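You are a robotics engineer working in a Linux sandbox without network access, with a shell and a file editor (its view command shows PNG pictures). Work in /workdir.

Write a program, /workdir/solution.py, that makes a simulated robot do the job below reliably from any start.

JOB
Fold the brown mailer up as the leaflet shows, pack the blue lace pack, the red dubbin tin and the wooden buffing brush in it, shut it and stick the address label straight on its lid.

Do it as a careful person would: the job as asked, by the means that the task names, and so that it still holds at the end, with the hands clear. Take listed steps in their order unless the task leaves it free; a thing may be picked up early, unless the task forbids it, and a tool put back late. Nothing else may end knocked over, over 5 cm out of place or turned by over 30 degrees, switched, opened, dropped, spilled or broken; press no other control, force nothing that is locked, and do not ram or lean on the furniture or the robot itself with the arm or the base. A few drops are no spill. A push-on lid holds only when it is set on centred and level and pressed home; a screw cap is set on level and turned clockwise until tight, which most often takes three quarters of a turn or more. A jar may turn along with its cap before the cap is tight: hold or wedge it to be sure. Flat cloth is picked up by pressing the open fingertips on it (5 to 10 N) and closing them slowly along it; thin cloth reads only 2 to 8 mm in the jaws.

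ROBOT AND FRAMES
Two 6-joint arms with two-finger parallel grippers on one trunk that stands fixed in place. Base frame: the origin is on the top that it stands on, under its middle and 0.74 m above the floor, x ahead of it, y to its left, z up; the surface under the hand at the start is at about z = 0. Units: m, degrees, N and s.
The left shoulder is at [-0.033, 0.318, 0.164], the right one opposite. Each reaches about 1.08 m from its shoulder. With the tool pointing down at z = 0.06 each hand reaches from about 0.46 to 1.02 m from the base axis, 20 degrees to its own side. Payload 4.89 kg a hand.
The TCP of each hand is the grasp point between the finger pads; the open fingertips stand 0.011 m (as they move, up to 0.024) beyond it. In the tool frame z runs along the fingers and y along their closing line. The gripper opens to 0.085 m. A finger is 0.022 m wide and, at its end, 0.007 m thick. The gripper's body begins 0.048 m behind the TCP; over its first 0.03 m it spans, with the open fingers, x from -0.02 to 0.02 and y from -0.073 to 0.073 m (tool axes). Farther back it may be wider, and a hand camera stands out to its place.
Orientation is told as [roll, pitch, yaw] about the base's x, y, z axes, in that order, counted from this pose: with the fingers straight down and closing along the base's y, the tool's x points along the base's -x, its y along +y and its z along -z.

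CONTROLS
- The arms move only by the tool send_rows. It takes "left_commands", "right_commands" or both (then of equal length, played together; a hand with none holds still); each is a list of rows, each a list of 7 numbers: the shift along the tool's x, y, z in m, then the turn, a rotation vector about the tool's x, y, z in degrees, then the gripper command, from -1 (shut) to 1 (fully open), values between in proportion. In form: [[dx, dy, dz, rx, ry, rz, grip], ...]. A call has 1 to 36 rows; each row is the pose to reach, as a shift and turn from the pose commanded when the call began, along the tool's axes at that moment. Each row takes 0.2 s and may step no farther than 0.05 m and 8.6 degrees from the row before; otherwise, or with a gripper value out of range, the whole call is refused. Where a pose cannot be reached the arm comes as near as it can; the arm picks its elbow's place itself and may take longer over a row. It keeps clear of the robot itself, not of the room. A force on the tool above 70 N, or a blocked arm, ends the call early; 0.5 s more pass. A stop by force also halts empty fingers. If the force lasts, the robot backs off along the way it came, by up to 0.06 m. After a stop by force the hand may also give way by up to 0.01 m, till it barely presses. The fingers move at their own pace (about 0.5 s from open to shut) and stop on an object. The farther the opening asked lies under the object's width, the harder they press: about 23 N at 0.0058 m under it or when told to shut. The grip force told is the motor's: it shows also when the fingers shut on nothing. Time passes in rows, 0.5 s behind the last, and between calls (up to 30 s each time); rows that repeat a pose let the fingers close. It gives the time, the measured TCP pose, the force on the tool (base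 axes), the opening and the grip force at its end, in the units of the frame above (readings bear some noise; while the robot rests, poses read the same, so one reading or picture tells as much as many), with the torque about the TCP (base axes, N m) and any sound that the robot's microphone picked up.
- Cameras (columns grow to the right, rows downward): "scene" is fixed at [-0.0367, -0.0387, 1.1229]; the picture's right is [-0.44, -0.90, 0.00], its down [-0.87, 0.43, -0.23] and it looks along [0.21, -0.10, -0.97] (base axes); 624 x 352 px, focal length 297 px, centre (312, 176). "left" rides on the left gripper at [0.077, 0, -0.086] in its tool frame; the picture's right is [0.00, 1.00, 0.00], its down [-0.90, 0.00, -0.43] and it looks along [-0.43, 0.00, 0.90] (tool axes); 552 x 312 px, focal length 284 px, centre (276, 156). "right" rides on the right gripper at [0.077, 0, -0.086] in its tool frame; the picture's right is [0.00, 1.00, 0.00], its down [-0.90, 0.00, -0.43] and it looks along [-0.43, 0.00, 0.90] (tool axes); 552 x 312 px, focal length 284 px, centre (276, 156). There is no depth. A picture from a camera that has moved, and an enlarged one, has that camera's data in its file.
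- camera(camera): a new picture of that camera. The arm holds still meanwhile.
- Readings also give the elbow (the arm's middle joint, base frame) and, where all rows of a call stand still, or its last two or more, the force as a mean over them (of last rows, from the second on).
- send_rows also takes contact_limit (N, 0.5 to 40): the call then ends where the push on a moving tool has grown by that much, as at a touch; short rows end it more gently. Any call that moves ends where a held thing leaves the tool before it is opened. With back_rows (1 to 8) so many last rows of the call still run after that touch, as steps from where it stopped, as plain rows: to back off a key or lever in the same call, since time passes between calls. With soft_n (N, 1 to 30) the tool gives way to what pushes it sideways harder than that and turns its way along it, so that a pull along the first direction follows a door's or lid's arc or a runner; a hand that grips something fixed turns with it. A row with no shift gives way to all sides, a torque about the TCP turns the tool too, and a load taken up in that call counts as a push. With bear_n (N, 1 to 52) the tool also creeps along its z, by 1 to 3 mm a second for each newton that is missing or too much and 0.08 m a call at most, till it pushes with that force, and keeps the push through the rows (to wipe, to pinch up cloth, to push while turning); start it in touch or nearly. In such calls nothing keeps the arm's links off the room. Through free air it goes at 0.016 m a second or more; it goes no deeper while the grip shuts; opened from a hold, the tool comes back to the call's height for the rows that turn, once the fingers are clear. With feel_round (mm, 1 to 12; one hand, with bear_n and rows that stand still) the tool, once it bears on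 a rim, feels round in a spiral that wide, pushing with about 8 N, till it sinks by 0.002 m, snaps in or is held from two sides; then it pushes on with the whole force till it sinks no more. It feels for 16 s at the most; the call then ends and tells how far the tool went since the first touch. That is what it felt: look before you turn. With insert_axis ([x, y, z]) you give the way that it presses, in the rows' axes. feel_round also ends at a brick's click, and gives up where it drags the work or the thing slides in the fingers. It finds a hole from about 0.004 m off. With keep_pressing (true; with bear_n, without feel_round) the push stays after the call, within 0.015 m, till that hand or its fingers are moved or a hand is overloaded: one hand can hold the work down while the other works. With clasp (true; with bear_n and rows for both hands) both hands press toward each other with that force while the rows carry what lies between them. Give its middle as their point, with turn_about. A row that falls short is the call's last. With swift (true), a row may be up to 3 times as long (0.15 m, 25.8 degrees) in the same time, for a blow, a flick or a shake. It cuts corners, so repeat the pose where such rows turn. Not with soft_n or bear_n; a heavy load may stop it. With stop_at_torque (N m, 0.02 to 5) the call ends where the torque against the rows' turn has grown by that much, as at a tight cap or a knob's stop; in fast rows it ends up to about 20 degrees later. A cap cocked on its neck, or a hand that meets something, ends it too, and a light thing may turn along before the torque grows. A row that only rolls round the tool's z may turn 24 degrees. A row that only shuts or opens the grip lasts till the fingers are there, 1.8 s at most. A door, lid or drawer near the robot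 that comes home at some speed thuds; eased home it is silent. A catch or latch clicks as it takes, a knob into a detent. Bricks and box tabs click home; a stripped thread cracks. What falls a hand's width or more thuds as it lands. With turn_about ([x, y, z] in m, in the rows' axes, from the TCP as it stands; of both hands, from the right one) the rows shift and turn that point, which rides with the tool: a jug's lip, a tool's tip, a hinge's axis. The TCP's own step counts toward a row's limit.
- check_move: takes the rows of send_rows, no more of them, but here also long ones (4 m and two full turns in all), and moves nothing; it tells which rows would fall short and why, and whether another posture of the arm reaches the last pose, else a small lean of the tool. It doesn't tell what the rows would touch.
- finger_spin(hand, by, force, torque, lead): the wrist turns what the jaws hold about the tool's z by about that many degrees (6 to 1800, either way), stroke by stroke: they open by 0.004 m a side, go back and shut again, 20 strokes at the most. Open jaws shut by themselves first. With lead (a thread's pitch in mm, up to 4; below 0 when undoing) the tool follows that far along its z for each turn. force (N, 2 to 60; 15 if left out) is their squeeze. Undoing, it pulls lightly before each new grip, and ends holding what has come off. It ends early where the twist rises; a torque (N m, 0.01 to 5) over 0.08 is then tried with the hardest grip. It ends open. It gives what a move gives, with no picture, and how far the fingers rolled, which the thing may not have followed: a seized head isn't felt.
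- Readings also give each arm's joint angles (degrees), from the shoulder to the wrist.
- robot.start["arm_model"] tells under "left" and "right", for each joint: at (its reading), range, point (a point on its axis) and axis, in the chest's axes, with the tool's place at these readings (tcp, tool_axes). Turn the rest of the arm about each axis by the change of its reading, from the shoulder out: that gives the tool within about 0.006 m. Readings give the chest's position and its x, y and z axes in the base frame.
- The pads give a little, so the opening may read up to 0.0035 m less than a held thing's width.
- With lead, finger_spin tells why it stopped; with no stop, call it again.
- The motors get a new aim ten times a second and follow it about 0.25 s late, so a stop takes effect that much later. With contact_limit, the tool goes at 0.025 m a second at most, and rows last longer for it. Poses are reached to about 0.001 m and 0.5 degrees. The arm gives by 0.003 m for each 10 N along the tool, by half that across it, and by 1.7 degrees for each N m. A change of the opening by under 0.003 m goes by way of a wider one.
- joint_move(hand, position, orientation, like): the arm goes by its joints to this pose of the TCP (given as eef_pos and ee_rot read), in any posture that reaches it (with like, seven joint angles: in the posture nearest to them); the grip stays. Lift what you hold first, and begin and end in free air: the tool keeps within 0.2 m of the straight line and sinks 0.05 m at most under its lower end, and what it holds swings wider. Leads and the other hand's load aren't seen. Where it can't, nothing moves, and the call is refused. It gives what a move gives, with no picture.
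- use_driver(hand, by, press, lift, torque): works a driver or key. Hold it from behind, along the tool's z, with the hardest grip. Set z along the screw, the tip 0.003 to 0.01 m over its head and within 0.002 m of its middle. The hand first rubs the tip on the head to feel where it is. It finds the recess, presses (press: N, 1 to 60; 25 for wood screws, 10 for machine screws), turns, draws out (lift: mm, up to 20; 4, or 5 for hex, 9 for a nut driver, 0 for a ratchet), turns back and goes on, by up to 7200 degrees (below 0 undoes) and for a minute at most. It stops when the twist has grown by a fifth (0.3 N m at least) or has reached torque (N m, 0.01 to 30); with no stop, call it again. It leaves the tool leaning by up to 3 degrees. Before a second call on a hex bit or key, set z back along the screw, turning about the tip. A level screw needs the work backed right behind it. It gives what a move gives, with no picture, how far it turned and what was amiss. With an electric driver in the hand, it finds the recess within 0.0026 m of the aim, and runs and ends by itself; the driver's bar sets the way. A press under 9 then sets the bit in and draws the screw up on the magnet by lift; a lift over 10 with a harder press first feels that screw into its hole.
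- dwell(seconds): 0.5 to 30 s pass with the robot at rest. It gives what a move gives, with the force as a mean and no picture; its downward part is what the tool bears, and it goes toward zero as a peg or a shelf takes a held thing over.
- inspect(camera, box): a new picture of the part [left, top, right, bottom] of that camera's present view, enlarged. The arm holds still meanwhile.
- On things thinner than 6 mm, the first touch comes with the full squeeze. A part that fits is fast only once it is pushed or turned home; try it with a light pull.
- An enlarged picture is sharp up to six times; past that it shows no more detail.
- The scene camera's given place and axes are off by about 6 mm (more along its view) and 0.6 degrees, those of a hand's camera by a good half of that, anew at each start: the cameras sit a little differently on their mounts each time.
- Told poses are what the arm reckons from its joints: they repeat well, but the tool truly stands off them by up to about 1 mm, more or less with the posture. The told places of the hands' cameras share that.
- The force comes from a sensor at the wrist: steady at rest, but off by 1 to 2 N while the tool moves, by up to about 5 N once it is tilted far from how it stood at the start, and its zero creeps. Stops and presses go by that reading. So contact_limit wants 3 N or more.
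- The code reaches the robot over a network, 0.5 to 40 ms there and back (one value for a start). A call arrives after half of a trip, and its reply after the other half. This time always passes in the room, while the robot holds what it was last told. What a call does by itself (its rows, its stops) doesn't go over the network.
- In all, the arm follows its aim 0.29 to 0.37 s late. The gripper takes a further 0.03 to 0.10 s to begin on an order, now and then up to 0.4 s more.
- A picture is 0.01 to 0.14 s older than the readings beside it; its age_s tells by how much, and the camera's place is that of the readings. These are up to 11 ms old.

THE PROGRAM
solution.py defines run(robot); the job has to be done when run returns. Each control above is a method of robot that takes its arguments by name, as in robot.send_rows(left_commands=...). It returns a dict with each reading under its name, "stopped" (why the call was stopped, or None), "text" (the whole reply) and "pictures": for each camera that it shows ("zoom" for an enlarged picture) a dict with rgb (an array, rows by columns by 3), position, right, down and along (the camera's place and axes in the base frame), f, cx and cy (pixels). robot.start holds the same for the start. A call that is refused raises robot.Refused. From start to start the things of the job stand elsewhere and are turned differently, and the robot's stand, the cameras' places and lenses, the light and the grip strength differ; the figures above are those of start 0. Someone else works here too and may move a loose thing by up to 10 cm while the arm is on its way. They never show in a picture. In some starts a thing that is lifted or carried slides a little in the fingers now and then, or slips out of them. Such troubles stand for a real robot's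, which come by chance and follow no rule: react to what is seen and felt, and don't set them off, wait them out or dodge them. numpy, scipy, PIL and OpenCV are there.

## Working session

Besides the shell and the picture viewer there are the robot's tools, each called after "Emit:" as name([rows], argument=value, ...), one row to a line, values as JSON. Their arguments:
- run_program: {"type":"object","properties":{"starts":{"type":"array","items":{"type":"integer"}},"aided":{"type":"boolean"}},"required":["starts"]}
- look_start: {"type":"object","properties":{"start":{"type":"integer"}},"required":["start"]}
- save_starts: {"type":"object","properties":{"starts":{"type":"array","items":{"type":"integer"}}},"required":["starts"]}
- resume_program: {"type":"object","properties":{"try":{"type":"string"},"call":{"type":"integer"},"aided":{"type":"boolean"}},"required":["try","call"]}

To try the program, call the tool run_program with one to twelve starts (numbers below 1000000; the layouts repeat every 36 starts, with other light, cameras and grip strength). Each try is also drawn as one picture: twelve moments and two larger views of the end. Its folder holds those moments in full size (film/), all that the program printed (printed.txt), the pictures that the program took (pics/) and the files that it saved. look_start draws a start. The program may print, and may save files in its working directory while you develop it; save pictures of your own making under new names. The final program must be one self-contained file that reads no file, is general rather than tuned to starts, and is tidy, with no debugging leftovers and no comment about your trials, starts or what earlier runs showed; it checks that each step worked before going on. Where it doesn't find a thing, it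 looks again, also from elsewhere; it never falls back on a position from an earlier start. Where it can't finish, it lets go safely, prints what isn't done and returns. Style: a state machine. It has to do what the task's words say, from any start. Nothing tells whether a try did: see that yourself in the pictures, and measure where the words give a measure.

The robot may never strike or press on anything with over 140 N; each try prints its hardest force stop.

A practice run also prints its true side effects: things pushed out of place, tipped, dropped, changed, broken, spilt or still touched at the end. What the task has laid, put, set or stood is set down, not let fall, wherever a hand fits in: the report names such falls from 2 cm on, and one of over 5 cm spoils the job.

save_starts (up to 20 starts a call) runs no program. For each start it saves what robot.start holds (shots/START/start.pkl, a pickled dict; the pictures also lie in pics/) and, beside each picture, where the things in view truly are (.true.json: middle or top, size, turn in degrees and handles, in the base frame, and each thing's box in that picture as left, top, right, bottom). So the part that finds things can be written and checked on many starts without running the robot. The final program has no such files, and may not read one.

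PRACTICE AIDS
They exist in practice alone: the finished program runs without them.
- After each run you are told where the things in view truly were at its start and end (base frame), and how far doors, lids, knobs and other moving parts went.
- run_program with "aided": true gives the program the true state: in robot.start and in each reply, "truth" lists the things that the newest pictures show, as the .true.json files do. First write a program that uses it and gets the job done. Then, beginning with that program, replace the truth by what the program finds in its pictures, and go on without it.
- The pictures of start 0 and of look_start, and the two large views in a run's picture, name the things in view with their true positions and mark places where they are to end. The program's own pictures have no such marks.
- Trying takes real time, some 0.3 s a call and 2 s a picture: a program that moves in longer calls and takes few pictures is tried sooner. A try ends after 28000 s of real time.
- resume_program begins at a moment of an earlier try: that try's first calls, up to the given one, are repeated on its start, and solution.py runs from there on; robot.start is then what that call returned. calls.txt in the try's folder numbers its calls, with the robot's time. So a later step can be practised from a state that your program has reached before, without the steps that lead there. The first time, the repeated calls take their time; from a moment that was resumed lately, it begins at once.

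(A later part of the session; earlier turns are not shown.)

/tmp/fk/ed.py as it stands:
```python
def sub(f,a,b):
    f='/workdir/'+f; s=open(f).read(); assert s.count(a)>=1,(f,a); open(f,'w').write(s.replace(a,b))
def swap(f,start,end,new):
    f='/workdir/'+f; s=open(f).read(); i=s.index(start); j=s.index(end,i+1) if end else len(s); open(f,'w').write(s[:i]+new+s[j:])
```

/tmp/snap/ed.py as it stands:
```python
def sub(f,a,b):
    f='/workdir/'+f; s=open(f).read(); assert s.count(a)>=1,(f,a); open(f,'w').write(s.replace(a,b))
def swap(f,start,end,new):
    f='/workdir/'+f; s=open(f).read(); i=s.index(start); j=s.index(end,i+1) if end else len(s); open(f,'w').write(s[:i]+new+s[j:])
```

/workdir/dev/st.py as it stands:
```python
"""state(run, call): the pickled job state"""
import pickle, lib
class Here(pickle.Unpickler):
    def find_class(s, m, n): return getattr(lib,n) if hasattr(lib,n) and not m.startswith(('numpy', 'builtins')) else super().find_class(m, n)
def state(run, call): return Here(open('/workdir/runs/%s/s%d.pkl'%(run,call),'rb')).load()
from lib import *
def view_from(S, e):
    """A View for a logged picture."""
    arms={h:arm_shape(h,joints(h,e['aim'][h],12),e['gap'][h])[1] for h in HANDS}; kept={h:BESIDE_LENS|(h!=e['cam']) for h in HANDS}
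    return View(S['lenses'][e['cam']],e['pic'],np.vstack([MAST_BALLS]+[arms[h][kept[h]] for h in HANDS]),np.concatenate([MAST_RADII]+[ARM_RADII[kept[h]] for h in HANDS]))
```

```bash
cd /workdir; cat src/h_job.py; cat dev/tumbles.py; cat /tmp/t2.py
```

```text
# --------------------------------------------------------------------------
# The job, as a state machine
# --------------------------------------------------------------------------

TRIES = 8  # setbacks in a row after which the job is given up
PAPER = 0.15  # the least that the fingers' gap reads with the label between them
TASKS = {"left inner wall": "fold up the left side", "right inner wall": "fold up the right side",
         **{name: f"pack the {name}" for name in GOODS},
         "lid": "shut the mailer", "label": "stick the label on", "smoothing": "press the label down"}


class Job:
    """Each state is a method that returns the next one:

    survey -> plan -> (drag -> plan) -> one of the steps -> verify -> plan ... -> finish

    A Trouble in any of them leads to recover, which frees the hands and goes back to survey,
    verify or plan, or on to finish where it has come too often."""

    def __init__(self, robot):
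        self.robot, self.room = robot, Room()
        self.rig = Rig(robot, self.room)
        self.eyes = Eyes(self.rig, self.room)
        self.itinerary, self.way, self.haul, self.tried = [], None, None, None
        self.surveyed, self.hauls_made, self.setbacks, self.label_spot = False, 0, 0, None
        self.steps = {"front wall": self.front_wall, "lift lid": self.lift_lid, "back wall": self.back_wall,
                      "ears": self.ears, "side": self.side, "pack": self.pick, "wing": self.wing, "shut": self.shut,
                      "label": self.peel, "smooth": self.smooth}

    def run(self):
        state = self.survey
        while state:
            try:
                state = state()
            except (Trouble, self.robot.Refused, ValueError, LookupError) as trouble:
                print(f"{state.__name__}: {trouble}")
                self.note(trouble)
                state = self.recover if self.setbacks < 3 * TRIES else self.finish

    def note(self, trouble):
        room = self.room
        self.setbacks += TRIES if isinstance(trouble, Lost) else 1
        room.tight += 4 * isinstance(trouble, Cramped)
        if self.tried and not isinstance(trouble, Moved):
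            cost = 1000 if isinstance(trouble, Cramped) else 200 * bool(self.tried.helps)
            room.shunned.append((self.tried.name, spot_of(room.mailer), cost))
        self.tried = None

    # ---- Parts that the states share

    def placed(self, keys):
        return [(self.room.mailer @ T, gap) for T, gap in keys]

    def play(self, hand, keys, speed=80.0, **options):
        return self.rig.move({hand: self.placed(keys)}, speed, **options)

    def arrive(self, strokes, alone=False):
        self.rig.travel({hand: self.placed(stroke.keys()) for hand, stroke in strokes.items()}, alone)

    def take_hold(self, hand, stroke, force=25.0):
        self.play(hand, stroke.legs["come"])
        if "on" in stroke.legs:
            self.rig.press(hand, self.placed(stroke.legs["on"])[0], force)
        if "shut" in stroke.legs:
            self.rig.fingers(hand, 0)

    def let_go(self, hand, stroke):
        if "shut" in stroke.legs:
            self.rig.fingers(hand, stroke.legs["leave"][0][1])
        self.play(hand, stroke.legs["leave"], 150)

    def begin(self, job="hold", force=25.0):
        """Both hands come to the mailer and the helper takes hold. Returns the working hand and its legs."""
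        way = self.way
        self.arrive({way.helper: way.helps[job], way.hand: way.work})
        self.eyes.check_mailer()
        self.take_hold(way.helper, way.helps[job], force)
        self.eyes.check_mailer(**{"front wall": 90} if "shut" in way.helps[job].legs else {})
        self.rig.rehearse(way.hand, self.placed(way.work.keys(way.step.helps[job][1])))
        way.begun = True
        return way.hand, way.legs

    def deliver(self):
        """Takes what the hand holds to the mailer, also where that has been moved meanwhile."""
        way, room = self.way, self.room
        for _ in range(3):
            self.arrive({way.hand: way.work})
            before = spot_of(room.mailer)
            self.eyes.find_mailer()
            if spot_distance(spot_of(room.mailer), before) < 12:
                return
            refit = rate_step(room, [way.step.only(way.work)], room.mailer[None], 0)[1][0]
            if refit is None:
                break
            way.helps = refit.helps
        raise Moved("the mailer has moved")

    def end(self):
        self.let_go(self.way.helper, self.way.helps["hold"])
        return self.verify

    # ---- The states

    def survey(self):
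        self.eyes.survey()
        self.surveyed = True
        return self.plan

    def plan(self):
        room = self.room
        stage = next((steps for steps in (folding_steps, packing_steps, closing_steps) if steps(room, room.folds)), None)
        if stage is None:
            return self.finish
        expected = spot_of(room.mailer)
        self.eyes.find_mailer()
        if not self.itinerary or spot_distance(spot_of(room.mailer), expected) > 25:
            self.itinerary = plan_stage(room, stage)
        result, aim = self.itinerary[0]
        steps = [step for step in stage(room, room.folds) if result in (None, step.result)]
        self.haul, self.way = plan_step(room, steps, 900 if self.hauls_made else 400, aim)
        if self.haul:
            return self.drag
        if self.way:
            self.hauls_made, self.tried = 0, self.way.step
            return self.steps[self.way.step.name]
        if room.tight <= SNUG:
            raise Trouble("there is no room for the hands")
        self.itinerary, room.tight = [], room.tight - 4
        return self.plan

    def drag(self):
        rig, (hand, stroke, frames) = self.rig, self.haul
        self.hauls_made += 1
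        if self.hauls_made > 16:
            raise Trouble("the mailer does not come to where there is room")
        over, gap = stroke.keys()[0]
        rig.travel({hand: [(frame @ over, gap) for frame in frames]})
        self.eyes.check_mailer()
        if "push" in stroke.legs:
            self.play(hand, stroke.legs["come"])
            on, held = self.placed(stroke.legs["on"])[0], stroke.legs["push"][0][0]
            level = 0.0 if self.room.folds else rig.feel(hand, on) + 1
            poses = [shifted(T, level * Z) for T in (on[0], *(frames @ held))]
        elif stroke.only_presses():
            self.take_hold(hand, stroke, 16)
            places = apply(frames, stroke.bears[0])
            poses = shifted(rig.aim[hand], (places[1:] - places[0]) / CREEP)
        else:
            self.take_hold(hand, stroke)
            poses = frames[1:] @ inv(self.room.mailer) @ rig.aim[hand]
        keys = [(T, 0.0 if "shut" in stroke.legs else gap) for T in poses]
        if stroke.only_presses():
            rig.slide(hand, keys, 14)
        else:
            rig.move({hand: keys}, 85)
        self.room.mailer, self.haul = frames[-1], None
        self.let_go(hand, stroke)
        return self.plan

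    def front_wall(self):
        def play(name, speed):
            rig.move({hand: [(shifted(T, shift), gap) for T, gap in self.placed(legs[name])]}, speed)

        rig, (hand, legs) = self.rig, self.begin(force=42)
        self.play(hand, legs["come"])
        inward, shift = self.room.mailer[:3, 1], rig.feel(hand, self.placed(legs["on"])[0]) * Z
        play("off", 70)
        for _ in range(4):
            shift += 0.7 * inward - 0.5 * Z
            play("aside", 70)
            free = rig.force(hand)
            play("lift", 12)
            if (free - rig.force(hand)) @ inward > 4:
                break
        play("fold", 50)
        rig.dwell(8)
        play("leave", 100)
        return self.end()

    def lift_lid(self):
        helper, hold, tip = self.way.helper, self.way.helps["hold"], self.way.helps.get("tip")
        hand, legs = self.begin("tip" if tip else "hold")
        if tip:
            self.play(helper, tip.legs["tip"], 30)
        self.play(hand, legs["come"] + legs["rest"])
        if tip:
            self.play(helper, tip.legs["shut"], 30)
            self.let_go(helper, tip)
            self.arrive({helper: hold}, alone=True)
            self.take_hold(helper, hold)
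        self.play(hand, legs["lift"], 125)
        self.rig.dwell(5)
        self.play(hand, legs["leave"], 150)
        return self.end()

    def back_wall(self):
        hand, legs = self.begin()
        self.play(hand, legs["come"] + legs["fold"], 120)
        self.rig.dwell(11)
        self.play(hand, legs["leave"], 150)
        return self.end()

    def ears(self):
        hand, legs = self.begin()
        self.play(hand, legs["come"] + legs["sweep"] + legs["leave"], 125)
        return self.end()

    def side(self):
        (hand, legs), helper, hold = self.begin(), self.way.helper, self.way.helps["hold"]
        self.play(hand, legs["come"], 130)
        if "under" in legs:
            self.play(helper, hold.legs["tip"], 30)
            self.play(hand, legs["under"], 125)
            self.play(helper, hold.legs["shut"], 30)
        self.play(hand, legs["lift"], 125)
        self.play(hand, legs["curl"] + legs["roll"], 40)
        return self.latch

    def latch(self):
        """The fingers bring the tabs over their slots, and the palm presses them home."""
        rig, hand, legs = self.rig, self.way.hand, self.way.legs
        for gap in (8.0, 6.0, 4.0):
            self.play(hand, legs["squeeze"], 10)
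            rig.fingers(hand, gap)
            rig.press(hand, (self.placed(legs["home"])[0][0], gap), 28)
            rig.move({hand: [(rig.at(hand), gap)]})
            rig.fingers(hand, 30)
            self.play(hand, legs["leave"][:1])
            if "click" in rig.heard:
                break
        self.play(hand, legs["leave"][1:], 150)
        return self.end()

    def pick(self):
        rig, room, way = self.rig, self.room, self.way
        hand, (name,) = way.hand, way.step.result
        fetch, (width, length, height) = way.work.fetch.changed(inv(room.frames[name])), GOODS[name]
        for _ in range(2):
            rig.travel({hand: fetch.changed(room.frames[name]).keys() + self.placed(way.work.keys())})
            if self.eyes.find_thing(name, 2.5) > 20:
                raise Moved(f"the {name} has moved")
        fingertips = apply(room.frames[name] @ fetch.legs["come"][-1][0], dots((-12, 12), (-width / 2 - 22, width / 2 + 22), 20))
        ledge = max(room.level_at(tip) for tip in fingertips) - room.frames[name][2, 3]
        way.taken = fetch.changed(shifted(room.frames[name], max(ledge - 3, 0) * Z)).legs
        way.begun = True
        rig.move({hand: way.taken["come"][:-1]}, 80)
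        if rig.move({hand: way.taken["come"][-1:]}, 20, contact_limit=7) or not self.eyes.sees_in_place(name, hand):
            raise Moved(f"the {name} is not between the fingers")
        if not rig.grip(hand, width):
            raise Trouble(f"the fingers did not shut on the {name}")
        middles = [(0, y, height / 2) for y in np.linspace(-1, 1, 3) * (length - width) / 2]
        rig.loads[hand] = apply(inv(goods_grip(name)), middles), 28
        del room.blocks[name]
        rig.move({hand: way.taken["leave"]}, 80)
        return self.stow

    def stow(self):
        rig, way = self.rig, self.way
        hand, legs, (name,) = way.hand, way.legs, way.step.result
        self.deliver()
        if rig.squeeze(hand) < 3:
            raise Trouble(f"the {name} has slipped out")
        self.play(hand, legs["come"], 70)
        self.play(hand, legs["down"], 25, contact_limit=8)
        rig.unload(hand)
        self.room.frames[name] = self.room.mailer @ pose((*PACKED_AT[name], CARD))
        rig.fingers(hand, legs["leave"][0][1])
        self.play(hand, legs["leave"][1:], 80)
        return self.verify

    def wing(self):
        hand, legs = self.begin()
        self.play(hand, legs["fold"], 70)
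        self.rig.dwell(4)
        self.play(hand, legs["leave"], 100)
        return self.end()

    def shut(self):
        rig, (hand, legs) = self.rig, self.begin()
        self.play(hand, legs["take"], 120)
        rig.fingers(hand, 0)
        self.play(hand, legs["crease"], 40)
        rig.dwell(2)
        self.play(hand, legs["ease"], 60)
        rig.fingers(hand, 30)
        for name, speed in (("over", 120), ("guide", 45), ("close", 40)):
            self.play(hand, legs[name], speed)
        rig.dwell(4)
        self.play(hand, legs["leave"], 100)
        return self.end()

    def peel(self):
        rig, room, way = self.rig, self.room, self.way
        hand, fetch = way.hand, way.work.fetch.changed(inv(room.frames["label"]))
        self.eyes.look_at(apply(room.frames["feeder"], FIGURES["feeder"].marks), 220, [hand])
        if self.eyes.find_thing("feeder", 1.8) > 12:
            raise Moved("the feeder has moved")
        peel = fetch.changed(room.frames["label"])
        rig.travel({hand: peel.keys() + self.placed(way.work.keys())})
        self.eyes.check_feeder(hand)
        rig.rehearse(hand, peel.keys())
        rig.move({hand: peel.legs["come"]}, 60)
        rig.fingers(hand, 0)
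        rig.move({hand: peel.legs["peel"]}, 30)
        rig.move({hand: peel.legs["leave"]}, 80)
        if rig.opening(hand) < PAPER:
            raise Trouble("the fingers did not get the label")
        way.begun, way.taken = True, peel.legs
        rig.loads[hand] = apply(inv(fetch.legs["come"][-1][0]), dots((-25, 25), (-22, 22), -10)), 38
        return self.stick

    def stick(self):
        way = self.way
        self.deliver()
        self.rig.unload(way.hand)
        self.play(way.hand, way.legs["come"] + way.legs["lay"], 45, settle=2)
        if self.rig.try_travel({way.helper: self.placed(way.helps["hold"].keys())}, alone=True):
            self.take_hold(way.helper, way.helps["hold"], 15)
        self.play(way.hand, way.legs["free"], 15)
        self.play(way.hand, way.legs["leave"], 25)
        self.rig.back_off(way.helper, 0)
        return self.verify

    def smooth(self):
        rig, hand, legs = self.rig, self.way.hand, self.way.legs
        self.arrive({hand: self.way.work})
        self.eyes.check_mailer()
        for T, gap in self.placed(legs["dabs"]):
            rig.move({hand: [(shifted(T, 14 * Z), gap)]}, 60, settle=2)
            rig.press(hand, (T, gap), 12)
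            rig.move({hand: [(shifted(T, 14 * Z), gap)]})
        self.play(hand, legs["leave"])
        return self.verify

    def verify(self):
        room, step, self.way = self.room, self.way.step, None
        if step.name == "pack":
            worked = self.eyes.sees_packed(*step.result)
        elif step.name == "ears":
            worked = self.eyes.sees_ears_in(step.result)
        elif step.name in ("label", "smooth"):
            self.label_spot = self.eyes.find_stuck_label()
            worked = self.label_spot is not None
        else:
            worked = self.eyes.sees_folded(step.result) and (step.name != "side" or "click" in self.rig.heard)
        if not worked:
            raise Trouble(f"the step '{step.name}' did not work")
        room.folds.update(step.result)
        for name in step.result:
            room.blocks.pop(name, None)
        self.itinerary, self.setbacks, self.tried, self.rig.heard = self.itinerary[1:], 0, None, ""
        room.tight = min(room.tight, TIGHT) if self.itinerary else TIGHT
        return self.plan

    def recover(self):
        way, self.itinerary, self.hauls_made = self.way, [], 0
        if self.rig.loads:
            self.put_back(way)
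        for wider, hand in itertools.product((16, 0), (way.hand, way.helper) if way else HANDS):
            self.rig.back_off(hand, wider)
        if self.setbacks >= TRIES:
            return self.finish
        return self.verify if way and way.begun else self.plan if self.surveyed else self.survey

    def put_back(self, way):
        """What the hand still holds is set down where it was taken, or else straight below."""
        rig, hand, (name,) = self.rig, way.hand, way.step.result
        holds = rig.squeeze(hand) > 3
        if holds:
            rig.try_travel({hand: way.taken["leave"]})
        rig.unload(hand)
        if name in GOODS:
            self.room.put(name, spot_of(rig.aim[hand] @ inv(goods_grip(name))))
        if holds:
            rig.nudge(hand, (way.taken["come"][-1][0][2, 3] - rig.aim[hand][2, 3]) * Z, contact_limit=6)

    def finish(self):
        undone = [task for flag, task in TASKS.items() if flag not in self.room.folds]
        if self.label_spot and abs(self.label_spot[2]) > 5:
            undone.append(f"set the label straight (it is {abs(self.label_spot[2]):.0f} degrees off)")
        print("Not done: " + "; ".join(undone) if undone else "The parcel is packed, shut and labelled.")


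def run(robot):
    Job(robot).run()
from lib import *
from st import Here
import glob
LOOKS=[(d[-13:-10],)+l for d in sorted(glob.glob('/workdir/runs/086_*/looks.pkl')) for l in Here(open(d,'rb')).load()]
from tumbles import *
from data import load
from st import *
V=lambda v:','.join('%.0f'%x for x in v)
def test(name,views,c,level,r=250):
    F=goods_figure(name,level); out=''
    for k,f in enumerate([F]+F.tumbled):
        fit=best_match(f,views,c[:2]-r,c[:2]+r,np.zeros(3),ROUGH)
        if fit: out+=' %d(%s s%.2f%s d%.0f)'%(k,V(fit.state[:2]-c[:2]),fit.share,'' if fit.is_sure() else '?',fit.doubt())
    return out
for run,name,t,views in LOOKS:
    c=np.array(t['centre'])*1000
    if c[2]<0: continue
    level=9.0 if t.get('foot_top_z',[c[2]/1000-0.009])[0]>0.005 else 0.0
    if (t.get('tilt') or 0)>5 or run=='171': print(run,name[:2],t.get('tilt'),test(name,views[:1],c,level),'|',test(name,views[1:],c,level))
L=load('085_start171'); S=state('085_start171',347); c=np.array([309,-780,0.])
for e in L:
    if 316<e['call']<=347:
        v=view_from(S,e); E=v.eye(); mid=E[:3,3]-E[:3,2]*E[2,3]/E[2,2]
        print(e['call'],V(c[:2]-mid[:2]),'du',test('dubbin tin',[v],mid,0.0),'bu',test('buffing brush',[v],mid,9.0),'la',test('lace pack',[v],mid,0.0))
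```

```bash
cd /workdir; cat src/e_rig.py; cat dev/t_rec.py; cat dev/ed.py
```

```text
# --------------------------------------------------------------------------
# Moving the hands
# --------------------------------------------------------------------------

GIVE = 0.3  # mm that the arm yields for each newton along the tool
FIRM = 16.0  # N of grip that hold the goods; the full grip may crush them


def command(start, T, gap):
    return [float(value) for value in (*(inv(start) @ T)[:3, 3] / 1000, *turn_between(start, T), 2 * gap / OPEN - 1)]


def is_slight(shortfall):
    short = re.search(r"short by ([\d.]+) m and ([\d.]+)", shortfall)
    return bool(short) and float(short[1]) < 0.011 and float(short[2]) < 5


class Rig:
    """The robot, moved through keys (pose, finger gap) in the base frame."""

    def __init__(self, robot, room):
        self.robot, self.room, self.reading = robot, room, robot.start
        self.aim = {hand: self.at(hand) for hand in HANDS}
        self.gap = {hand: min(self.opening(hand), OPEN) for hand in HANDS}
        self.shut = dict.fromkeys(HANDS, 0.0)  # the gap that is asked for where a key has none
        self.loads = {}  # hand: (balls in the tool's frame, their radius) for what it carries
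        self.heard = ""

    def at(self, hand):
        axes = Rotation.from_euler("xyz", self.reading[f"{hand}_ee_rot"], degrees=True).as_matrix() @ DOWN
        return pose(1000 * np.array(self.reading[f"{hand}_eef_pos"]), axes)

    def opening(self, hand):
        return 1000 * self.reading[f"{hand}_finger_gap"]

    def force(self, hand):
        return np.array(self.reading[f"{hand}_contact_force"])

    def squeeze(self, hand):
        return self.reading[f"{hand}_grip_force"]

    def angles(self, hand):
        read, aimed = np.delete(self.reading[f"{hand}_joint angles"], 2), joints(hand, self.aim[hand], 12)
        read[4] = 180 - read[4] if hand == "left" else read[4]
        return np.where(np.isnan(aimed), read, aimed)

    def balls(self, hand):
        return arm_shape(hand, self.angles(hand), self.gap[hand])[1]

    def send(self, rows, **options):
        """Plays rows {hand: keys}. Returns whether an asked-for touch ended them."""
        while any(rows.values()):
            count = min(np.argmax([norm(turn_between(self.aim[hand], T)) > 165 for T, _ in keys[:36]] + [True])
                        for hand, keys in rows.items())
            commands = {f"{hand}_commands": self.commands(hand, keys[:count]) for hand, keys in rows.items()}
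            self.reading = self.robot.send_rows(**commands, **options)
            self.heard += self.reading.get("heard", "")
            stopped = self.reading["stopped"] or next(
                (text for name, text in self.reading.items() if "out of reach" in name), None)
            if stopped:
                return self.go_on(stopped, rows, count, options)
            rows = {hand: keys[count:] for hand, keys in rows.items()}
        return False

    def go_on(self, stopped, rows, count, options):
        """Deals with a call that ended early. Card that springs off the fingers ends one, and
        so does a row that falls a little short: after these the rows go on."""
        idle = {hand: [(self.aim[hand], self.gap[hand])] for hand in HANDS if hand not in rows}
        self.aim.update({hand: self.at(hand) for hand in (HANDS if self.reading["stopped"] else rows)})
        if "as was asked" in stopped:
            return True
        sprung = "left the tool" in stopped
        if sprung and any(hand in self.loads for hand in rows):
            raise Trouble("what the hand held has slipped out")
        if not sprung and not is_slight(stopped):
            raise (Cramped if "short by" in stopped else Trouble)(f"the arm stopped: {stopped}")
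        if any(norm(keys[0][0][:3, 3] - self.aim[hand][:3, 3]) > 2 for hand, keys in idle.items()):
            self.move(idle, 60)
        done = int(re.search(r"\d+|$", stopped)[0] or count) - sprung
        rest = {hand: keys[done:] for hand, keys in rows.items()}
        self.gap.update({hand: keys[0][1] for hand, keys in rest.items() if keys})
        return self.move(rest, 245, **options)

    def commands(self, hand, keys):
        start, rows = self.aim[hand], []
        for T, gap in keys:
            if abs(gap - self.gap[hand]) > 3.2 or gap == 0:
                self.gap[hand] = gap
            rows.append(command(start, T, self.gap[hand]))
            self.aim[hand] = T
        return rows

    def rehearse(self, hand, keys):
        """Asks the robot whether it would take a hand through these keys."""
        keys = thinned(keys)
        rows = [command(self.aim[hand], *keys[k]) for k in np.linspace(0, len(keys) - 1, min(len(keys), 36), dtype=int)]
        for name, text in self.robot.check_move(**{f"{hand}_commands": rows}).items():
            if "fall short" in name and not is_slight(text):
                raise Cramped(f"the arm would stop: {text}")

    def move(self, ways, speed=100.0, settle=0, **options):
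        """Moves the hands together through their keys {hand: keys}, at up to speed mm/s."""
        rows = {hand: [(self.aim[hand], self.gap[hand])] for hand in ways}
        for keys in zip(*ways.values()):
            pairs = [(rows[hand][-1], (T, gap or self.shut[hand])) for hand, (T, gap) in zip(ways, keys)]
            need = max(max(norm(B[:3, 3] - A[:3, 3]) / (0.2 * speed), norm(turn_between(A, B)) / 8.2)
                       for (A, _), (B, _) in pairs)
            count = max(1, int(np.ceil(need - 1e-6)))
            for hand, ((A, a), (B, b)) in zip(ways, pairs):
                rows[hand] += [(blend(A, B, u), a + u * (b - a)) for u in np.arange(1, count + 1) / count]
        return self.send({hand: keys[1:] + keys[-1:] * settle for hand, keys in rows.items()}, **options)

    def nudge(self, hand, shift, speed=30.0, **options):
        return self.move({hand: [(shifted(self.aim[hand], shift), self.gap[hand])]}, speed, **options)

    def fingers(self, hand, gap):
        self.move({hand: [(self.aim[hand], gap)]}, settle=1)

    def grip(self, hand, width):
        """Shuts the fingers, firmly but no harder, on something at most this wide. Returns whether they hold it."""
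        gap = width + 2.0
        while gap > 10:
            self.gap[hand] = gap = gap - (2 if self.squeeze(hand) > 4 else 3.5)
            self.fingers(hand, gap)
            if self.squeeze(hand) > FIRM:
                self.shut[hand] = gap
                return True
        return False

    def unload(self, hand):
        self.shut[hand] = 0.0
        del self.loads[hand]

    def dwell(self, seconds):
        self.reading = self.robot.dwell(seconds=seconds)

    def routes(self, moves, berth):
        """The routes for moves (hand, joint angles, gap) made one after the other, or None."""
        boxes = self.room.card(as_seen=berth < 5)
        arms = {hand: (self.angles(hand), self.gap[hand]) for hand in HANDS}
        legs = []
        for hand, q, gap in moves:
            other = arm_shape(OTHER[hand], *arms[OTHER[hand]])[1]
            if arms_gap(arm_shape(hand, q, gap)[1], other) < -5:
                return None
            legs.append((hand, arms[hand][0], q, max(gap, arms[hand][1]), other))
            arms[hand] = q, gap
        routes = []
        for hand, start, end, gap, other in legs:
            load = self.loads.get(hand)
            routes.append(find_route(lambda q: self.room.travel_gap(hand, q, gap, other, boxes, load), start, end, berth))
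            if routes[-1] is None:
                return None
        return routes

    def follow(self, hand, route, gap):
        poses = arm_shape(hand, route, gap)[0]
        kept = [0]
        for k in range(1, len(poses) - 1):
            A, B = poses[kept[-1]], poses[k + 1]
            if norm(B[:3, 3] - A[:3, 3]) > 96 or norm(turn_between(A, B)) > 16.4 or \
                    np.abs(route[k + 1] - route[kept[-1]])[:5].max() > 14:
                kept.append(k)
        if np.ptp(route, axis=0).max() > 0.01 or gap != self.gap[hand]:
            self.move({hand: [(poses[k], gap) for k in kept[1:] + [-1]]}, 240)

    def rests(self, hand, balls):
        """Postures in which an arm keeps clear of the other one's balls, the nearest first."""
        now = self.angles(hand)
        postures = np.vstack([now, RESTS + now * (0, 0, 0, 0, 0, 1)])
        boxes = self.room.card()
        clear = self.room.travel_gap(hand, postures[:, None], self.gap[hand], balls, boxes).min(1)
        clear[0] = clear[0] if self.aim[hand][2, 3] > 300 else -np.inf
        cost = cramp(clear, 0) + np.abs(postures - now).max(1)
        return [(hand, postures[k], self.gap[hand]) for k in np.argsort(cost) if np.isfinite(cost[k])]

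    def travel(self, strokes, alone=False):
        if not self.try_travel(strokes, alone):
            raise Cramped("the arms find no clear way")

    def try_travel(self, strokes, alone=False):
        """Takes hands through free air to the first of their keys {hand: keys}.
        Unless one is to move alone, a hand without keys gets out of their way."""
        goals = {hand: (hand, joints(hand, keys[0][0], 4), keys[0][1]) for hand, keys in strokes.items()}
        if np.isnan([q for _, q, _ in goals.values()]).any():
            return False
        orders = list(itertools.permutations(goals.values())) if alone or len(goals) == 2 else []
        for hand in () if alone else goals:
            last = [goals[OTHER[hand]]] if len(goals) == 2 else []
            for rest in self.rests(OTHER[hand], key_balls(hand, strokes[hand]))[:4]:
                orders.append([rest, goals[hand], *last])
                orders += [[aside, rest, goals[hand], *last] for aside in self.rests(hand, arm_shape(*rest)[1][None])[:1]]
        for berth, moves in itertools.product((22, 11, 5, 2), orders):
            routes = self.routes(moves, berth)
            if routes:
                for (hand, _, gap), route in zip(moves, routes):
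                    self.follow(hand, route, gap)
                return True
        return False

    def press(self, hand, on, force):
        """Presses the fingertips down with about this force on what is expected at the key `on`."""
        free = self.force(hand)[2]
        self.move({hand: [(shifted(on[0], -GIVE * force * Z), on[1])]}, 30, settle=1)
        for _ in range(6):
            missing = force - (self.force(hand)[2] - free)
            if abs(missing) < 1.5 + 0.15 * force:
                return
            self.nudge(hand, -GIVE * missing * Z, settle=1)
        raise Trouble("the fingers do not bear where they should")

    def slide(self, hand, keys, force):
        """Moves pressed fingertips along with a steady force, and lifts them off."""
        self.move({hand: keys}, 70, bear_n=force)
        self.nudge(hand, 12 * Z, settle=2)
        self.aim[hand] = self.at(hand)

    def feel(self, hand, on):
        """How much higher than at the key `on` the fingertips meet what is under them."""
        self.press(hand, on, 5)
        return self.at(hand)[2, 3] - on[0][2, 3]

    def back_off(self, hand, wider):
        """Opens a hand that may be touching something, and draws it back and up as far as there is room."""
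        def clearance(T, boxes):
            gap = self.room.travel_gap(hand, joints(hand, T, 2), self.gap[hand], self.balls(OTHER[hand]), boxes)
            return np.nan_to_num(gap, nan=-1000, neginf=-1000)

        def attempt(T, gap):
            with contextlib.suppress(Trouble):
                return not self.move({hand: [(T, gap)]}, 60, settle=1)

        self.aim[hand] = self.at(hand)
        if wider and clearance(self.aim[hand], self.room.card()) < 8:
            attempt(self.aim[hand], min(self.opening(hand) + wider, OPEN))
        for _ in range(6):
            here, back = self.aim[hand], -self.aim[hand][:3, 2]
            ways = [shifted(here, shift) for shift in (30 * back + 4 * Z, 20 * back + 20 * Z, 30 * Z)]
            ways += sorted((shifted(here, 20 * (Z + heading(way))) for way in range(0, 360, 45)),
                           key=lambda T: -clearance(T, []))[:3]
            ways = [T for T in ways if clearance(T, []) > np.clip(clearance(here, []), -100, 0) - 2]
            if clearance(here, self.room.card()) >= 8 or not any(attempt(T, self.gap[hand]) for T in ways):
                break
import pickle, traceback, sys
def V(v): return ','.join('%.0f' % x for x in v)
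class Rec(Spy):
    """Records every reply, for replay."""
    def __init__(s, robot):
        s.replies, s.pics, s.job = [], [], None
        s.out, s.rep = open('trace.txt', 'w'), open('replies.pkl', 'wb')
        Spy.__init__(s, robot)
    def note(s, r):
        Spy.note(s, r)
        bare = {k: v for k, v in r.items() if k not in ('pictures', 'text')}
        bare['pictures'] = {c: {k: v for k, v in p.items() if k != 'rgb'} for c, p in (r.get('pictures') or {}).items()}
        pickle.dump(bare, s.rep); s.rep.flush()
        for n in s.fresh: SEEN[n] = s.calls
        j = s.job
        for c, p in bare['pictures'].items():
            e = dict(call=s.calls + 1, cam=c, tag='/'.join(f.name for f in traceback.extract_stack()[-9:-3] if '<' not in f.name), pic=p, true=dict(TRUE), fresh=list(s.fresh))
            if j: e.update(at={h: j.rig.at(h) for h in HANDS}, aim=dict(j.rig.aim), gap=dict(j.rig.gap), prior=j.room.mailer, folds=dict(j.room.folds), angles=dict(j.room.angles))
            s.pics.append(e)
        if r.get('stopped') and 'as was asked' not in r['stopped']: s.say('   #%d stop: %s' % (s.calls + 1, r['stopped'][:90]))
        if r.get('heard'): s.say('   #%d heard %s' % (s.calls + 1, r['heard']))
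        return r
    def say(s, text): print(text, file=s.out, flush=True)
SEEN = {}
def errors(j):
    room, out = j.room, ''
    if room.mailer is None: return ''
    if 'brown mailer' in TRUE:
        e = spot_of(inv(true_pose('brown mailer')) @ room.mailer)
        if norm(e * (1, 1, 2)) > 2.5: out += ' ERR(%s)%s' % (V(e), '' if j.robot.calls - SEEN['brown mailer'] < 3 else 'old')
    return out
def traced(j, name):
    state = getattr(j, name)
    def wrapper():
        R, room = j.robot, j.room
        if name in ('plan', 'verify'):
            pickle.dump(dict(room=room, lenses=j.eyes.lenses, mounts=j.eyes.mounts, aim=j.rig.aim, gap=j.rig.gap, state=name,
                             job={k: getattr(j, k) for k in ('itinerary', 'way', 'hauls_made', 'setbacks')}), open('s%d.pkl' % R.calls, 'wb'))
        head, c0, p0, way, haul = '#%d t%.0f %s' % (R.calls, j.rig.reading['clock'], name), time.process_time(), len(R.pics), j.way, j.haul
        if name == 'drag': head += ' %s%s to %s' % (haul[0][0], '@' if 'push' in haul[1].legs else '_' if 'on' in haul[1].legs else '>', V(spot_of(haul[2][-1])))
        elif way and name not in ('plan', 'verify', 'recover'): head += ' ' + way.hand[0]
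        try:
            return state()
        except Exception as e:
            head += ' !!%s: %s [%s]' % (type(e).__name__, str(e)[:110], '/'.join(f.name for f in traceback.extract_tb(e.__traceback__)[2:7]))
            raise
        finally:
            if name == 'survey' and room.mailer is not None:
                head += ' table %s walls %s %s' % (V(room.table.ravel()), V(room.walls.ravel()), [V(b.frame[:2, 3]) for k, b in room.blocks.items() if 'clut' in k])
                for n in room.frames:
                    try: head += ' %s(%s)' % (SHORT(n), V(wrap(spot_of(room.frames[n]) - true_spot(n), np.array([1e9, 1e9, 180])))) if n != 'label' else ''
                    except KeyError: head += ' %s@%s' % (SHORT(n), V(spot_of(room.frames[n])))
            if name in ('plan', 'survey') and room.mailer is not None: head += ' @' + V(spot_of(room.mailer))
            if name != 'drag': head += errors(j)
            if name == 'verify':
                last = j.__dict__.setdefault('last', {})
                for n in PANELS:
                    t, m = TRUE.get(n, {}).get('now'), room.angles.get(n, 0)
                    if abs((t or m) - last.get(n, 0)) > 4: head += ' %s=%s%s' % (SHORT(n), '%.0f' % t if t is not None else '', '/%.0f' % m if t is None or abs(m - t) > 4 else ''); last[n] = t or m
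                for n in [NAMES[x] for x in way.step.result if x in NAMES] + ['address label'] * (way.step.name in ('label', 'smooth')):
                    if n in TRUE: head += ' %s t%s' % (V(spot_of(inv(true_pose('brown mailer')) @ true_pose(n))), TRUE[n].get('tilt'))
                if j.label_spot: head += ' label ' + V(j.label_spot)
            R.say(head + ' p%d c%.0f' % (len(R.pics) - p0, time.process_time() - c0))
            pickle.dump(R.pics, open('log.pkl', 'wb'))
    wrapper.__name__ = name
    return wrapper
def instrument(j):
    j.robot.job = j
    for name in ['survey', 'plan', 'drag', 'latch', 'stow', 'stick', 'verify', 'recover', 'finish'] + [f.__name__ for f in j.steps.values()]:
        setattr(j, name, traced(j, name))
    j.steps = {k: getattr(j, f.__name__) for k, f in j.steps.items()}
class Here(pickle.Unpickler):
    def find_class(s, m, n): return globals()[n] if n in globals() and not m.startswith(('numpy', 'builtins')) else super().find_class(m, n)
RESUME = None
def restore(R, path):
    S = Here(open(path, 'rb')).load()
    R.start = dict(R.dwell(seconds=0.5), pictures={c: R.camera(camera=c)['pictures'][c] for c in ('scene', 'left', 'right')})
    j = Job(R); j.room.__dict__.update(S['room'].__dict__); j.__dict__.update(S['job']); j.surveyed = True
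    j.eyes.lenses, j.eyes.mounts, j.eyes.newest = S['lenses'], S['mounts'], {}; j.rig.gap = S['gap']
    instrument(j); j.survey = getattr(j, S['state'])
    return j
def run(robot):
    import types
    m = sys.modules[Room.__module__] = types.ModuleType(Room.__module__); m.__dict__.update(globals())
    R = Rec(robot)
    if RESUME: j = restore(R, RESUME)
    else: j = Job(R); instrument(j)
    j.run()
    print('t%.0f calls %d pics %d cpu %.0f' % (j.rig.reading['clock'], R.calls, len(R.pics), time.process_time()))
def sub(f,a,b):
    f='/workdir/'+(f if '/' in f else 'src/'+f); s=open(f).read(); assert s.count(a)>=1,(f,a); open(f,'w').write(s.replace(a,b))
def swap(f,start,end,new):
    f='/workdir/'+(f if '/' in f else 'src/'+f); s=open(f).read(); i=s.index(start); j=s.index(end,i+1) if end else len(s); open(f,'w').write(s[:i]+new+s[j:])
```

```bash
cd /workdir/dev; timeout 500 python - < /tmp/t2.py 2>&1 | cut -c1-150 | head -60
```

```text
150 la 11  0(2,3 s0.99 d5) |  0(-0,-1 s0.98 d4) 1(3,8 s0.76 d4)
150 du 96  | 
150 bu 69  2(-2,-1 s0.77 d5) |  1(-0,-1 s0.63 d4)
166 du 85  1(11,0 s0.25 d6) |  2(-8,1 s0.46 d5)
166 bu 180  0(0,1 s0.86 d5) 2(2,-4 s0.97 d5) |  0(0,1 s0.91 d4) 2(-0,3 s0.70 d4)
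167 bu 180  0(-4,-0 s0.56 d5) 2(2,-2 s0.85 d5) |  0(1,-2 s0.80 d4) 2(-0,1 s0.74 d4)
167 la 171  0(-5,1 s1.00 d5) |  0(-0,-3 s0.98 d4)
167 du 85  1(8,-12 s0.51 d6) 2(2,-2 s1.00 d6) |  0(7,-16 s0.62 d4) 1(8,-19 s0.53 d4) 2(1,-3 s0.93 d4)
171 la 0  0(-1,2 s1.00 d5) |  0(1,1 s1.00 d4)
171 du 96  1(8,9 s0.31 d6) | 
171 bu 16  0(-2,1 s0.99 d5) 1(7,-2 s0.59 d5) |  0(0,0 s0.89 d4)
171 la 0  0(1,-2 s1.00 d5) 1(13,7 s0.55 d6) |  0(1,1 s0.99 d4)
171 bu 180  1(11,1 s0.62 d5) 2(5,3 s0.58 d5) |  0(1,1 s0.88 d4) 1(-11,2 s0.58 d4) 2(-3,2 s0.61 d4)
171 la 0  0(1,-0 s1.00 d5) |  0(1,1 s1.00 d4)
317 -20,-33 du  bu  la 
319 -105,-126 du  bu  la 
321 -106,-121 du  bu  0(-256,-35 s0.93 d2) la 
323 -111,-122 du  bu  2(115,159 s0.57 d2) la 
325 -5,-250 du  bu  0(-158,-165 s0.97 d2) 1(-150,-163 s0.60 d2) la 
327 -262,-249 du  bu  2(147,185 s0.56 d5) la 
329 -0,89 du  bu  0(-153,175 s0.87 d2) 2(208,-52 s1.00? d5) la 
331 -256,92 du  bu  la 
333 256,-251 du  bu  0(93,-165 s0.62 d4) la 
335 258,88 du  bu  0(100,171 s0.94 d4) la 
337 -4,-590 du  bu  la 
339 -260,-590 du  bu  2(172,-237 s0.67 d4) la 
341 254,-591 du  bu  2(75,242 s0.56 d2) la 
343 -1,-931 du  bu  2(-146,-28 s0.62 d2) la 
345 -258,-931 du  bu  2(-58,165 s0.58 d2) la 
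347 254,-931 du  0(-214,124 s0.85 d3) 1(-225,125 s0.67 d4) 2(-200,99 s0.72? d5) bu  2(-218,107 s0.89 d2) la  0(-233,136 s1.00? d9)
```

```bash
cd /workdir; cat src/b_mailer.py | sed -n 1,125p; grep -n "def \|^class " src/c_strokes.py src/d_plan.py
```

```text
# --------------------------------------------------------------------------
# The mailer
# --------------------------------------------------------------------------

CARD = 3.0
SIDES = {"right": 1, "left": -1}
SIDE_PANELS = ("front ear", "back ear", "outer wall", "wall top", "inner wall")
GOODS = {"lace pack": (42, 90, 17), "dubbin tin": (53, 53, 18), "buffing brush": (34, 100, 19)}
PACKED_AT = {"lace pack": (-61, 4), "dubbin tin": (55, -14), "buffing brush": (-5, 4)}
LABEL, LABEL_AT = (100, 92), (15, 2, 79)


def both_halves(points):
    return points + [(-x, y) for x, y in points[::-1]]


def make_panels():
    """name: (parent, nearest point of its crease, outline) on the flat blank."""
    panels = {
        "floor": (None, None, both_halves([(103.3, -58.9), (103.3, 58.9)])),
        "front wall": ("floor", (0, -58.9), both_halves([(100, -135.5), (100, -58.9)])),
        "back wall": ("floor", (0, 58.9), both_halves([(100, 58.9), (100, 136.1)])),
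        "lid": ("back wall", (0, 136.1), both_halves([(93, 136.1), (93, 250.5)])),
        "tuck flap": ("lid", (0, 250.5), both_halves([(88, 250.5), (88, 298), (85, 309.5), (76.5, 318), (65, 321)])),
    }
    ear = [(100, 61), (151, 61), (154, 65), (154, 117), (130, 131), (100, 133)]
    right = {
        "front ear": ("front wall", 100, [(x, -y) for x, y in ear[::-1]]),
        "back ear": ("back wall", 100, ear),
        "outer wall": ("floor", 103.3, [(103.3, -60), (180.3, -60), (180.3, 60), (103.3, 60)]),
        "wall top": ("outer wall", 180.3, [(180.3, -56.5), (187, -56.5), (187, 56.5), (180.3, 56.5)]),
        "inner wall": ("wall top", 187, [(187, -56.2), (260, -53), (260, 53), (187, 56.2)]),
        "lid wing": ("lid", 92.3, [(92.3, 138), (104, 139), (118, 144), (130, 152), (145, 167), (160, 187),
                                   (160.5, 220), (92.3, 243)]),
    }
    for side, s in SIDES.items():
        for name, (parent, crease, outline) in right.items():
            parent = parent if parent not in right else f"{side} {parent}"
            panels[f"{side} {name}"] = (parent, (s * crease, 0), [(s * x, y) for x, y in outline[::s]])
    return {name: (parent, crease, np.array([(x, y, CARD / 2) for x, y in outline]))
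            for name, (parent, crease, outline) in panels.items()}


PANELS = make_panels()


def panel_poses(folds):
    """Where the folds (name: degrees) take each panel of the flat blank."""
    poses = {}
    for name, (parent, crease, _) in PANELS.items():
        poses[name] = poses.get(parent, np.eye(4))
        if folds.get(name):
            axis = np.sign([crease[1], -crease[0], 0])
            poses[name] = poses[name] @ hinge((*crease, CARD / 2), axis, folds[name])
    return poses


def along_outline(corners, spacing):
    """Points round a polygon, its corners among them."""
    ends = np.roll(corners, -1, 0)
    return np.vstack([np.linspace(a, b, int(norm(b - a) // spacing) + 1, endpoint=False)
                      for a, b in zip(corners, ends)])


def mailer_rim(folds):
    """Points along the panels' edges. Folding the front wall leaves its ears splayed a little."""
    folds = {**{f"{side} front ear": -12 * ("front wall" in folds) for side in SIDES}, **folds}
    points = np.vstack([apply(T, along_outline(PANELS[name][2], 30)) for name, T in panel_poses(folds).items()])
    return points[np.unique(np.round(points / 12), axis=0, return_index=True)[1]]


class Box:
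    """A block between two corners of its own frame."""

    def __init__(self, frame, low, high):
        low, high = np.array(low, float), np.array(high, float)
        self.frame, self.half = frame @ pose((low + high) / 2), np.float32((high - low) / 2)
        self.inward = np.float32(inv(self.frame))

    def moved(self, frame):
        return Box(frame @ self.frame, -self.half, self.half)

    def corners(self):
        return apply(self.frame, np.array(list(itertools.product((-1, 1), repeat=3))) * self.half)


def mailer_boxes(frame, shapes, sways=(-5, 3, 11)):
    """Blocks for the panels under each of these folds, with the sway of an open lid."""
    boxes = {}
    for folds in shapes:
        for sway in sways if "back wall" in folds and "lid" not in folds else (0,):
            for name, T in panel_poses({**folds, "back wall": folds.get("back wall", 0) + sway}).items():
                outline = PANELS[name][2]
                boxes[name, T.tobytes()] = Box(frame @ T, outline.min(0) - 1.5 * Z, outline.max(0) + 1.5 * Z)
    return list(boxes.values())


def standing_boxes(shapes):
    return [box for box in mailer_boxes(np.eye(4), shapes) if box.corners()[:, 2].max() > 30]


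def box_distance(boxes, points):
    """How far each point is from the nearest block."""
    columns = np.ascontiguousarray(points.reshape(-1, 3).T, np.float32)
    least = np.full(columns.shape[1], np.inf, np.float32)
    for box in boxes:
        local = box.inward[:3, :3] @ columns
        local += box.inward[:3, 3:]
        np.abs(local, out=local)
        local -= box.half[:, None]
        np.maximum(local, 0, out=local)
        local *= local
        np.minimum(least, local.sum(0), out=least)
    return np.sqrt(least).reshape(points.shape[:-1])


def box_gap(boxes, balls, radii):
    """The least distance between blocks and a set of balls."""
    return (box_distance(boxes, balls) - radii).min(-1)
src/c_strokes.py:7:class Stroke:
src/c_strokes.py:12:    def __init__(self, cost=0.0, bears=(), voids=(), **legs):
src/c_strokes.py:17:    def after(self, fetch, hand, cost):
src/c_strokes.py:22:    def only_presses(self):
src/c_strokes.py:25:    def keys(self, names=None):
src/c_strokes.py:28:    def changed(self, before, after=np.eye(4), cost=0.0):
src/c_strokes.py:32:    def on_side(self, s):
src/c_strokes.py:36:    def either_way(self, cost=0.0):
src/c_strokes.py:41:class Step:
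src/c_strokes.py:46:    def __init__(self, name, folds, work, changes, cost=0.0, **helps):
src/c_strokes.py:54:    def boxes_in(self, legs):
src/c_strokes.py:59:    def only(self, work):
src/c_strokes.py:68:def key(tip, camera, lean=0.0, toward=0.0, gap=0.0):
src/c_strokes.py:72:def presses(x, y, camera, z=CARD, above=45.0, lean=0.0, toward=0.0, gap=OPEN):
src/c_strokes.py:79:def front_pinches(places, roll=0, bears=(), heel=185, height=44):
src/c_strokes.py:92:def edge_pushes(x, y, outward, z, rim):
src/c_strokes.py:111:def slides(x, y):
src/c_strokes.py:118:def shoves(folds):
src/c_strokes.py:132:def drag_grips(folds):
src/c_strokes.py:138:def under_panel(crease, outward, angle, radius, below):
src/c_strokes.py:144:def front_wall_steps(folds):
src/c_strokes.py:147:    def flanks(first, second):
src/c_strokes.py:153:    def level(y, z):
src/c_strokes.py:156:    def behind(angle, radius=58):
src/c_strokes.py:180:def behind_lid(toward, x, angle, radius):
src/c_strokes.py:193:def flap_holds():
src/c_strokes.py:198:def lid_lifting_steps(folds):
src/c_strokes.py:201:    def strokes(low, top, rest):
src/c_strokes.py:226:def back_wall_steps(folds, raised):
src/c_strokes.py:230:        def at(*places):
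src/c_strokes.py:243:def leaning(x, y, z, toward=0):
src/c_strokes.py:247:def side_holds(s):
src/c_strokes.py:251:def ear_steps(folds, side):
src/c_strokes.py:254:    def ear(end):
src/c_strokes.py:255:        def at(angle, radius, toward):
src/c_strokes.py:271:def side_steps(folds, side, raised):
src/c_strokes.py:276:    def raising(angle, radius, lean):
src/c_strokes.py:279:    def astride(z, gap, outer=106.0, wall=90):
src/c_strokes.py:282:    def rolling(angle, outer):
src/c_strokes.py:308:def wing_steps(folds, side):
src/c_strokes.py:310:    def fingers(x, front, back):
src/c_strokes.py:313:    def at(angle, back):
src/c_strokes.py:327:def shutting_steps(folds):
src/c_strokes.py:330:    def stroke(x):
src/c_strokes.py:331:        def point(lid, tuck, beyond, off):
src/c_strokes.py:336:        def pinch(lid, tuck, beyond=32.0, gap=0.0):
src/c_strokes.py:339:        def front_at(tip, lean, gap):
src/c_strokes.py:342:        def astride(lid, tuck, beyond=47.0):
src/c_strokes.py:347:        def closing(lid, lean, off=0.0):
src/c_strokes.py:369:def rim_press():
src/c_strokes.py:375:def goods_grip(name):
src/c_strokes.py:379:def goods_picks(name):
src/c_strokes.py:388:def goods_placing(name):
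src/c_strokes.py:398:def label_pinch(aside, camera, bend, rolls=(0, 0, 0), up=0.0):
src/c_strokes.py:408:def label_peel(aside, camera, bend):
src/c_strokes.py:423:def label_lay(aside, camera):
src/c_strokes.py:434:def label_holds(side, place):
src/c_strokes.py:440:def smoothing_steps(folds):
src/d_plan.py:24:def inside(bounds, points):
src/d_plan.py:31:class Room:
src/d_plan.py:34:    def __init__(self):
src/d_plan.py:44:    def put(self, name, spot):
src/d_plan.py:54:    def level_at(self, spot):
src/d_plan.py:61:    def card(self, as_seen=False):
src/d_plan.py:70:    def arm_gap(self, balls, ignore=()):
src/d_plan.py:80:    def travel_gap(self, hand, q, gap, other, boxes, load=None):
src/d_plan.py:95:    def on_table(self, frames, points, margin):
src/d_plan.py:98:    def off_table(self, frames, points, margin):
src/d_plan.py:101:    def steady(self, frames, rim):
src/d_plan.py:104:    def mailer_gap(self, frames, rim, held=False):
src/d_plan.py:117:    def swings_freely(self, hand, frames, rim):
src/d_plan.py:123:    def rests(self):
src/d_plan.py:129:    def leeway(self, hand, balls):
src/d_plan.py:138:def stroke_balls(room, hand, frames, keys, boxes=(), ignore=(), slack=0.0):
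src/d_plan.py:154:def thinned(keys):
src/d_plan.py:163:def cramp(clear, least):
src/d_plan.py:168:class Way:
src/d_plan.py:171:    def __init__(self, step, hand, work, helps):
src/d_plan.py:176:def rate_work(room, step, hand, work, frames, least):
src/d_plan.py:194:def rate_step(room, steps, frames, least, limit=np.inf):
src/d_plan.py:241:def rate_fetch(room, hand, stroke, ignore):
src/d_plan.py:247:def folding_steps(room, folds):
src/d_plan.py:260:def packing_steps(room, folds):
src/d_plan.py:273:def label_steps(room, folds):
src/d_plan.py:293:def closing_steps(room, folds):
src/d_plan.py:303:def in_parts(function, frames, size=1500):
src/d_plan.py:311:def grip_fits(room, hand, stroke, frames, rim, boxes, extra=0):
src/d_plan.py:323:def toll(gap, buried):
src/d_plan.py:328:class DragMap:
src/d_plan.py:332:    def __init__(self, room, folds, sources, costs):
src/d_plan.py:344:        def numbers(places):
src/d_plan.py:373:    def way_to(self, goal):
src/d_plan.py:389:class ShoveTree:
src/d_plan.py:393:    def __init__(self, room, folds, sources, costs):
src/d_plan.py:412:    def outcomes(self, hand, stroke, motions, rows, extra):
src/d_plan.py:414:        def fits(frames):
src/d_plan.py:430:    def way_to(self, goal):
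src/d_plan.py:434:def hauls(room, folds, sources=None, costs=np.zeros(1)):
src/d_plan.py:439:def rate_spots(room, steps, spots, fares, slack=0.0, best=np.inf):
src/d_plan.py:454:def spot_distance(a, b):
src/d_plan.py:458:def plan_ahead(room, next_steps, folds, slack, *sources):
src/d_plan.py:477:def plan_stage(room, next_steps):
src/d_plan.py:486:def plan_step(room, steps, content, aim=None):
src/d_plan.py:489:    def detour(spots):
src/d_plan.py:502:def joint_line(a, b):
src/d_plan.py:506:def find_route(gap_at, start, goal, berth):
src/d_plan.py:512:    def clear_part(a, b):
src/d_plan.py:517:    def joined(a, b):
src/d_plan.py:520:    def grow(tree, target):
```

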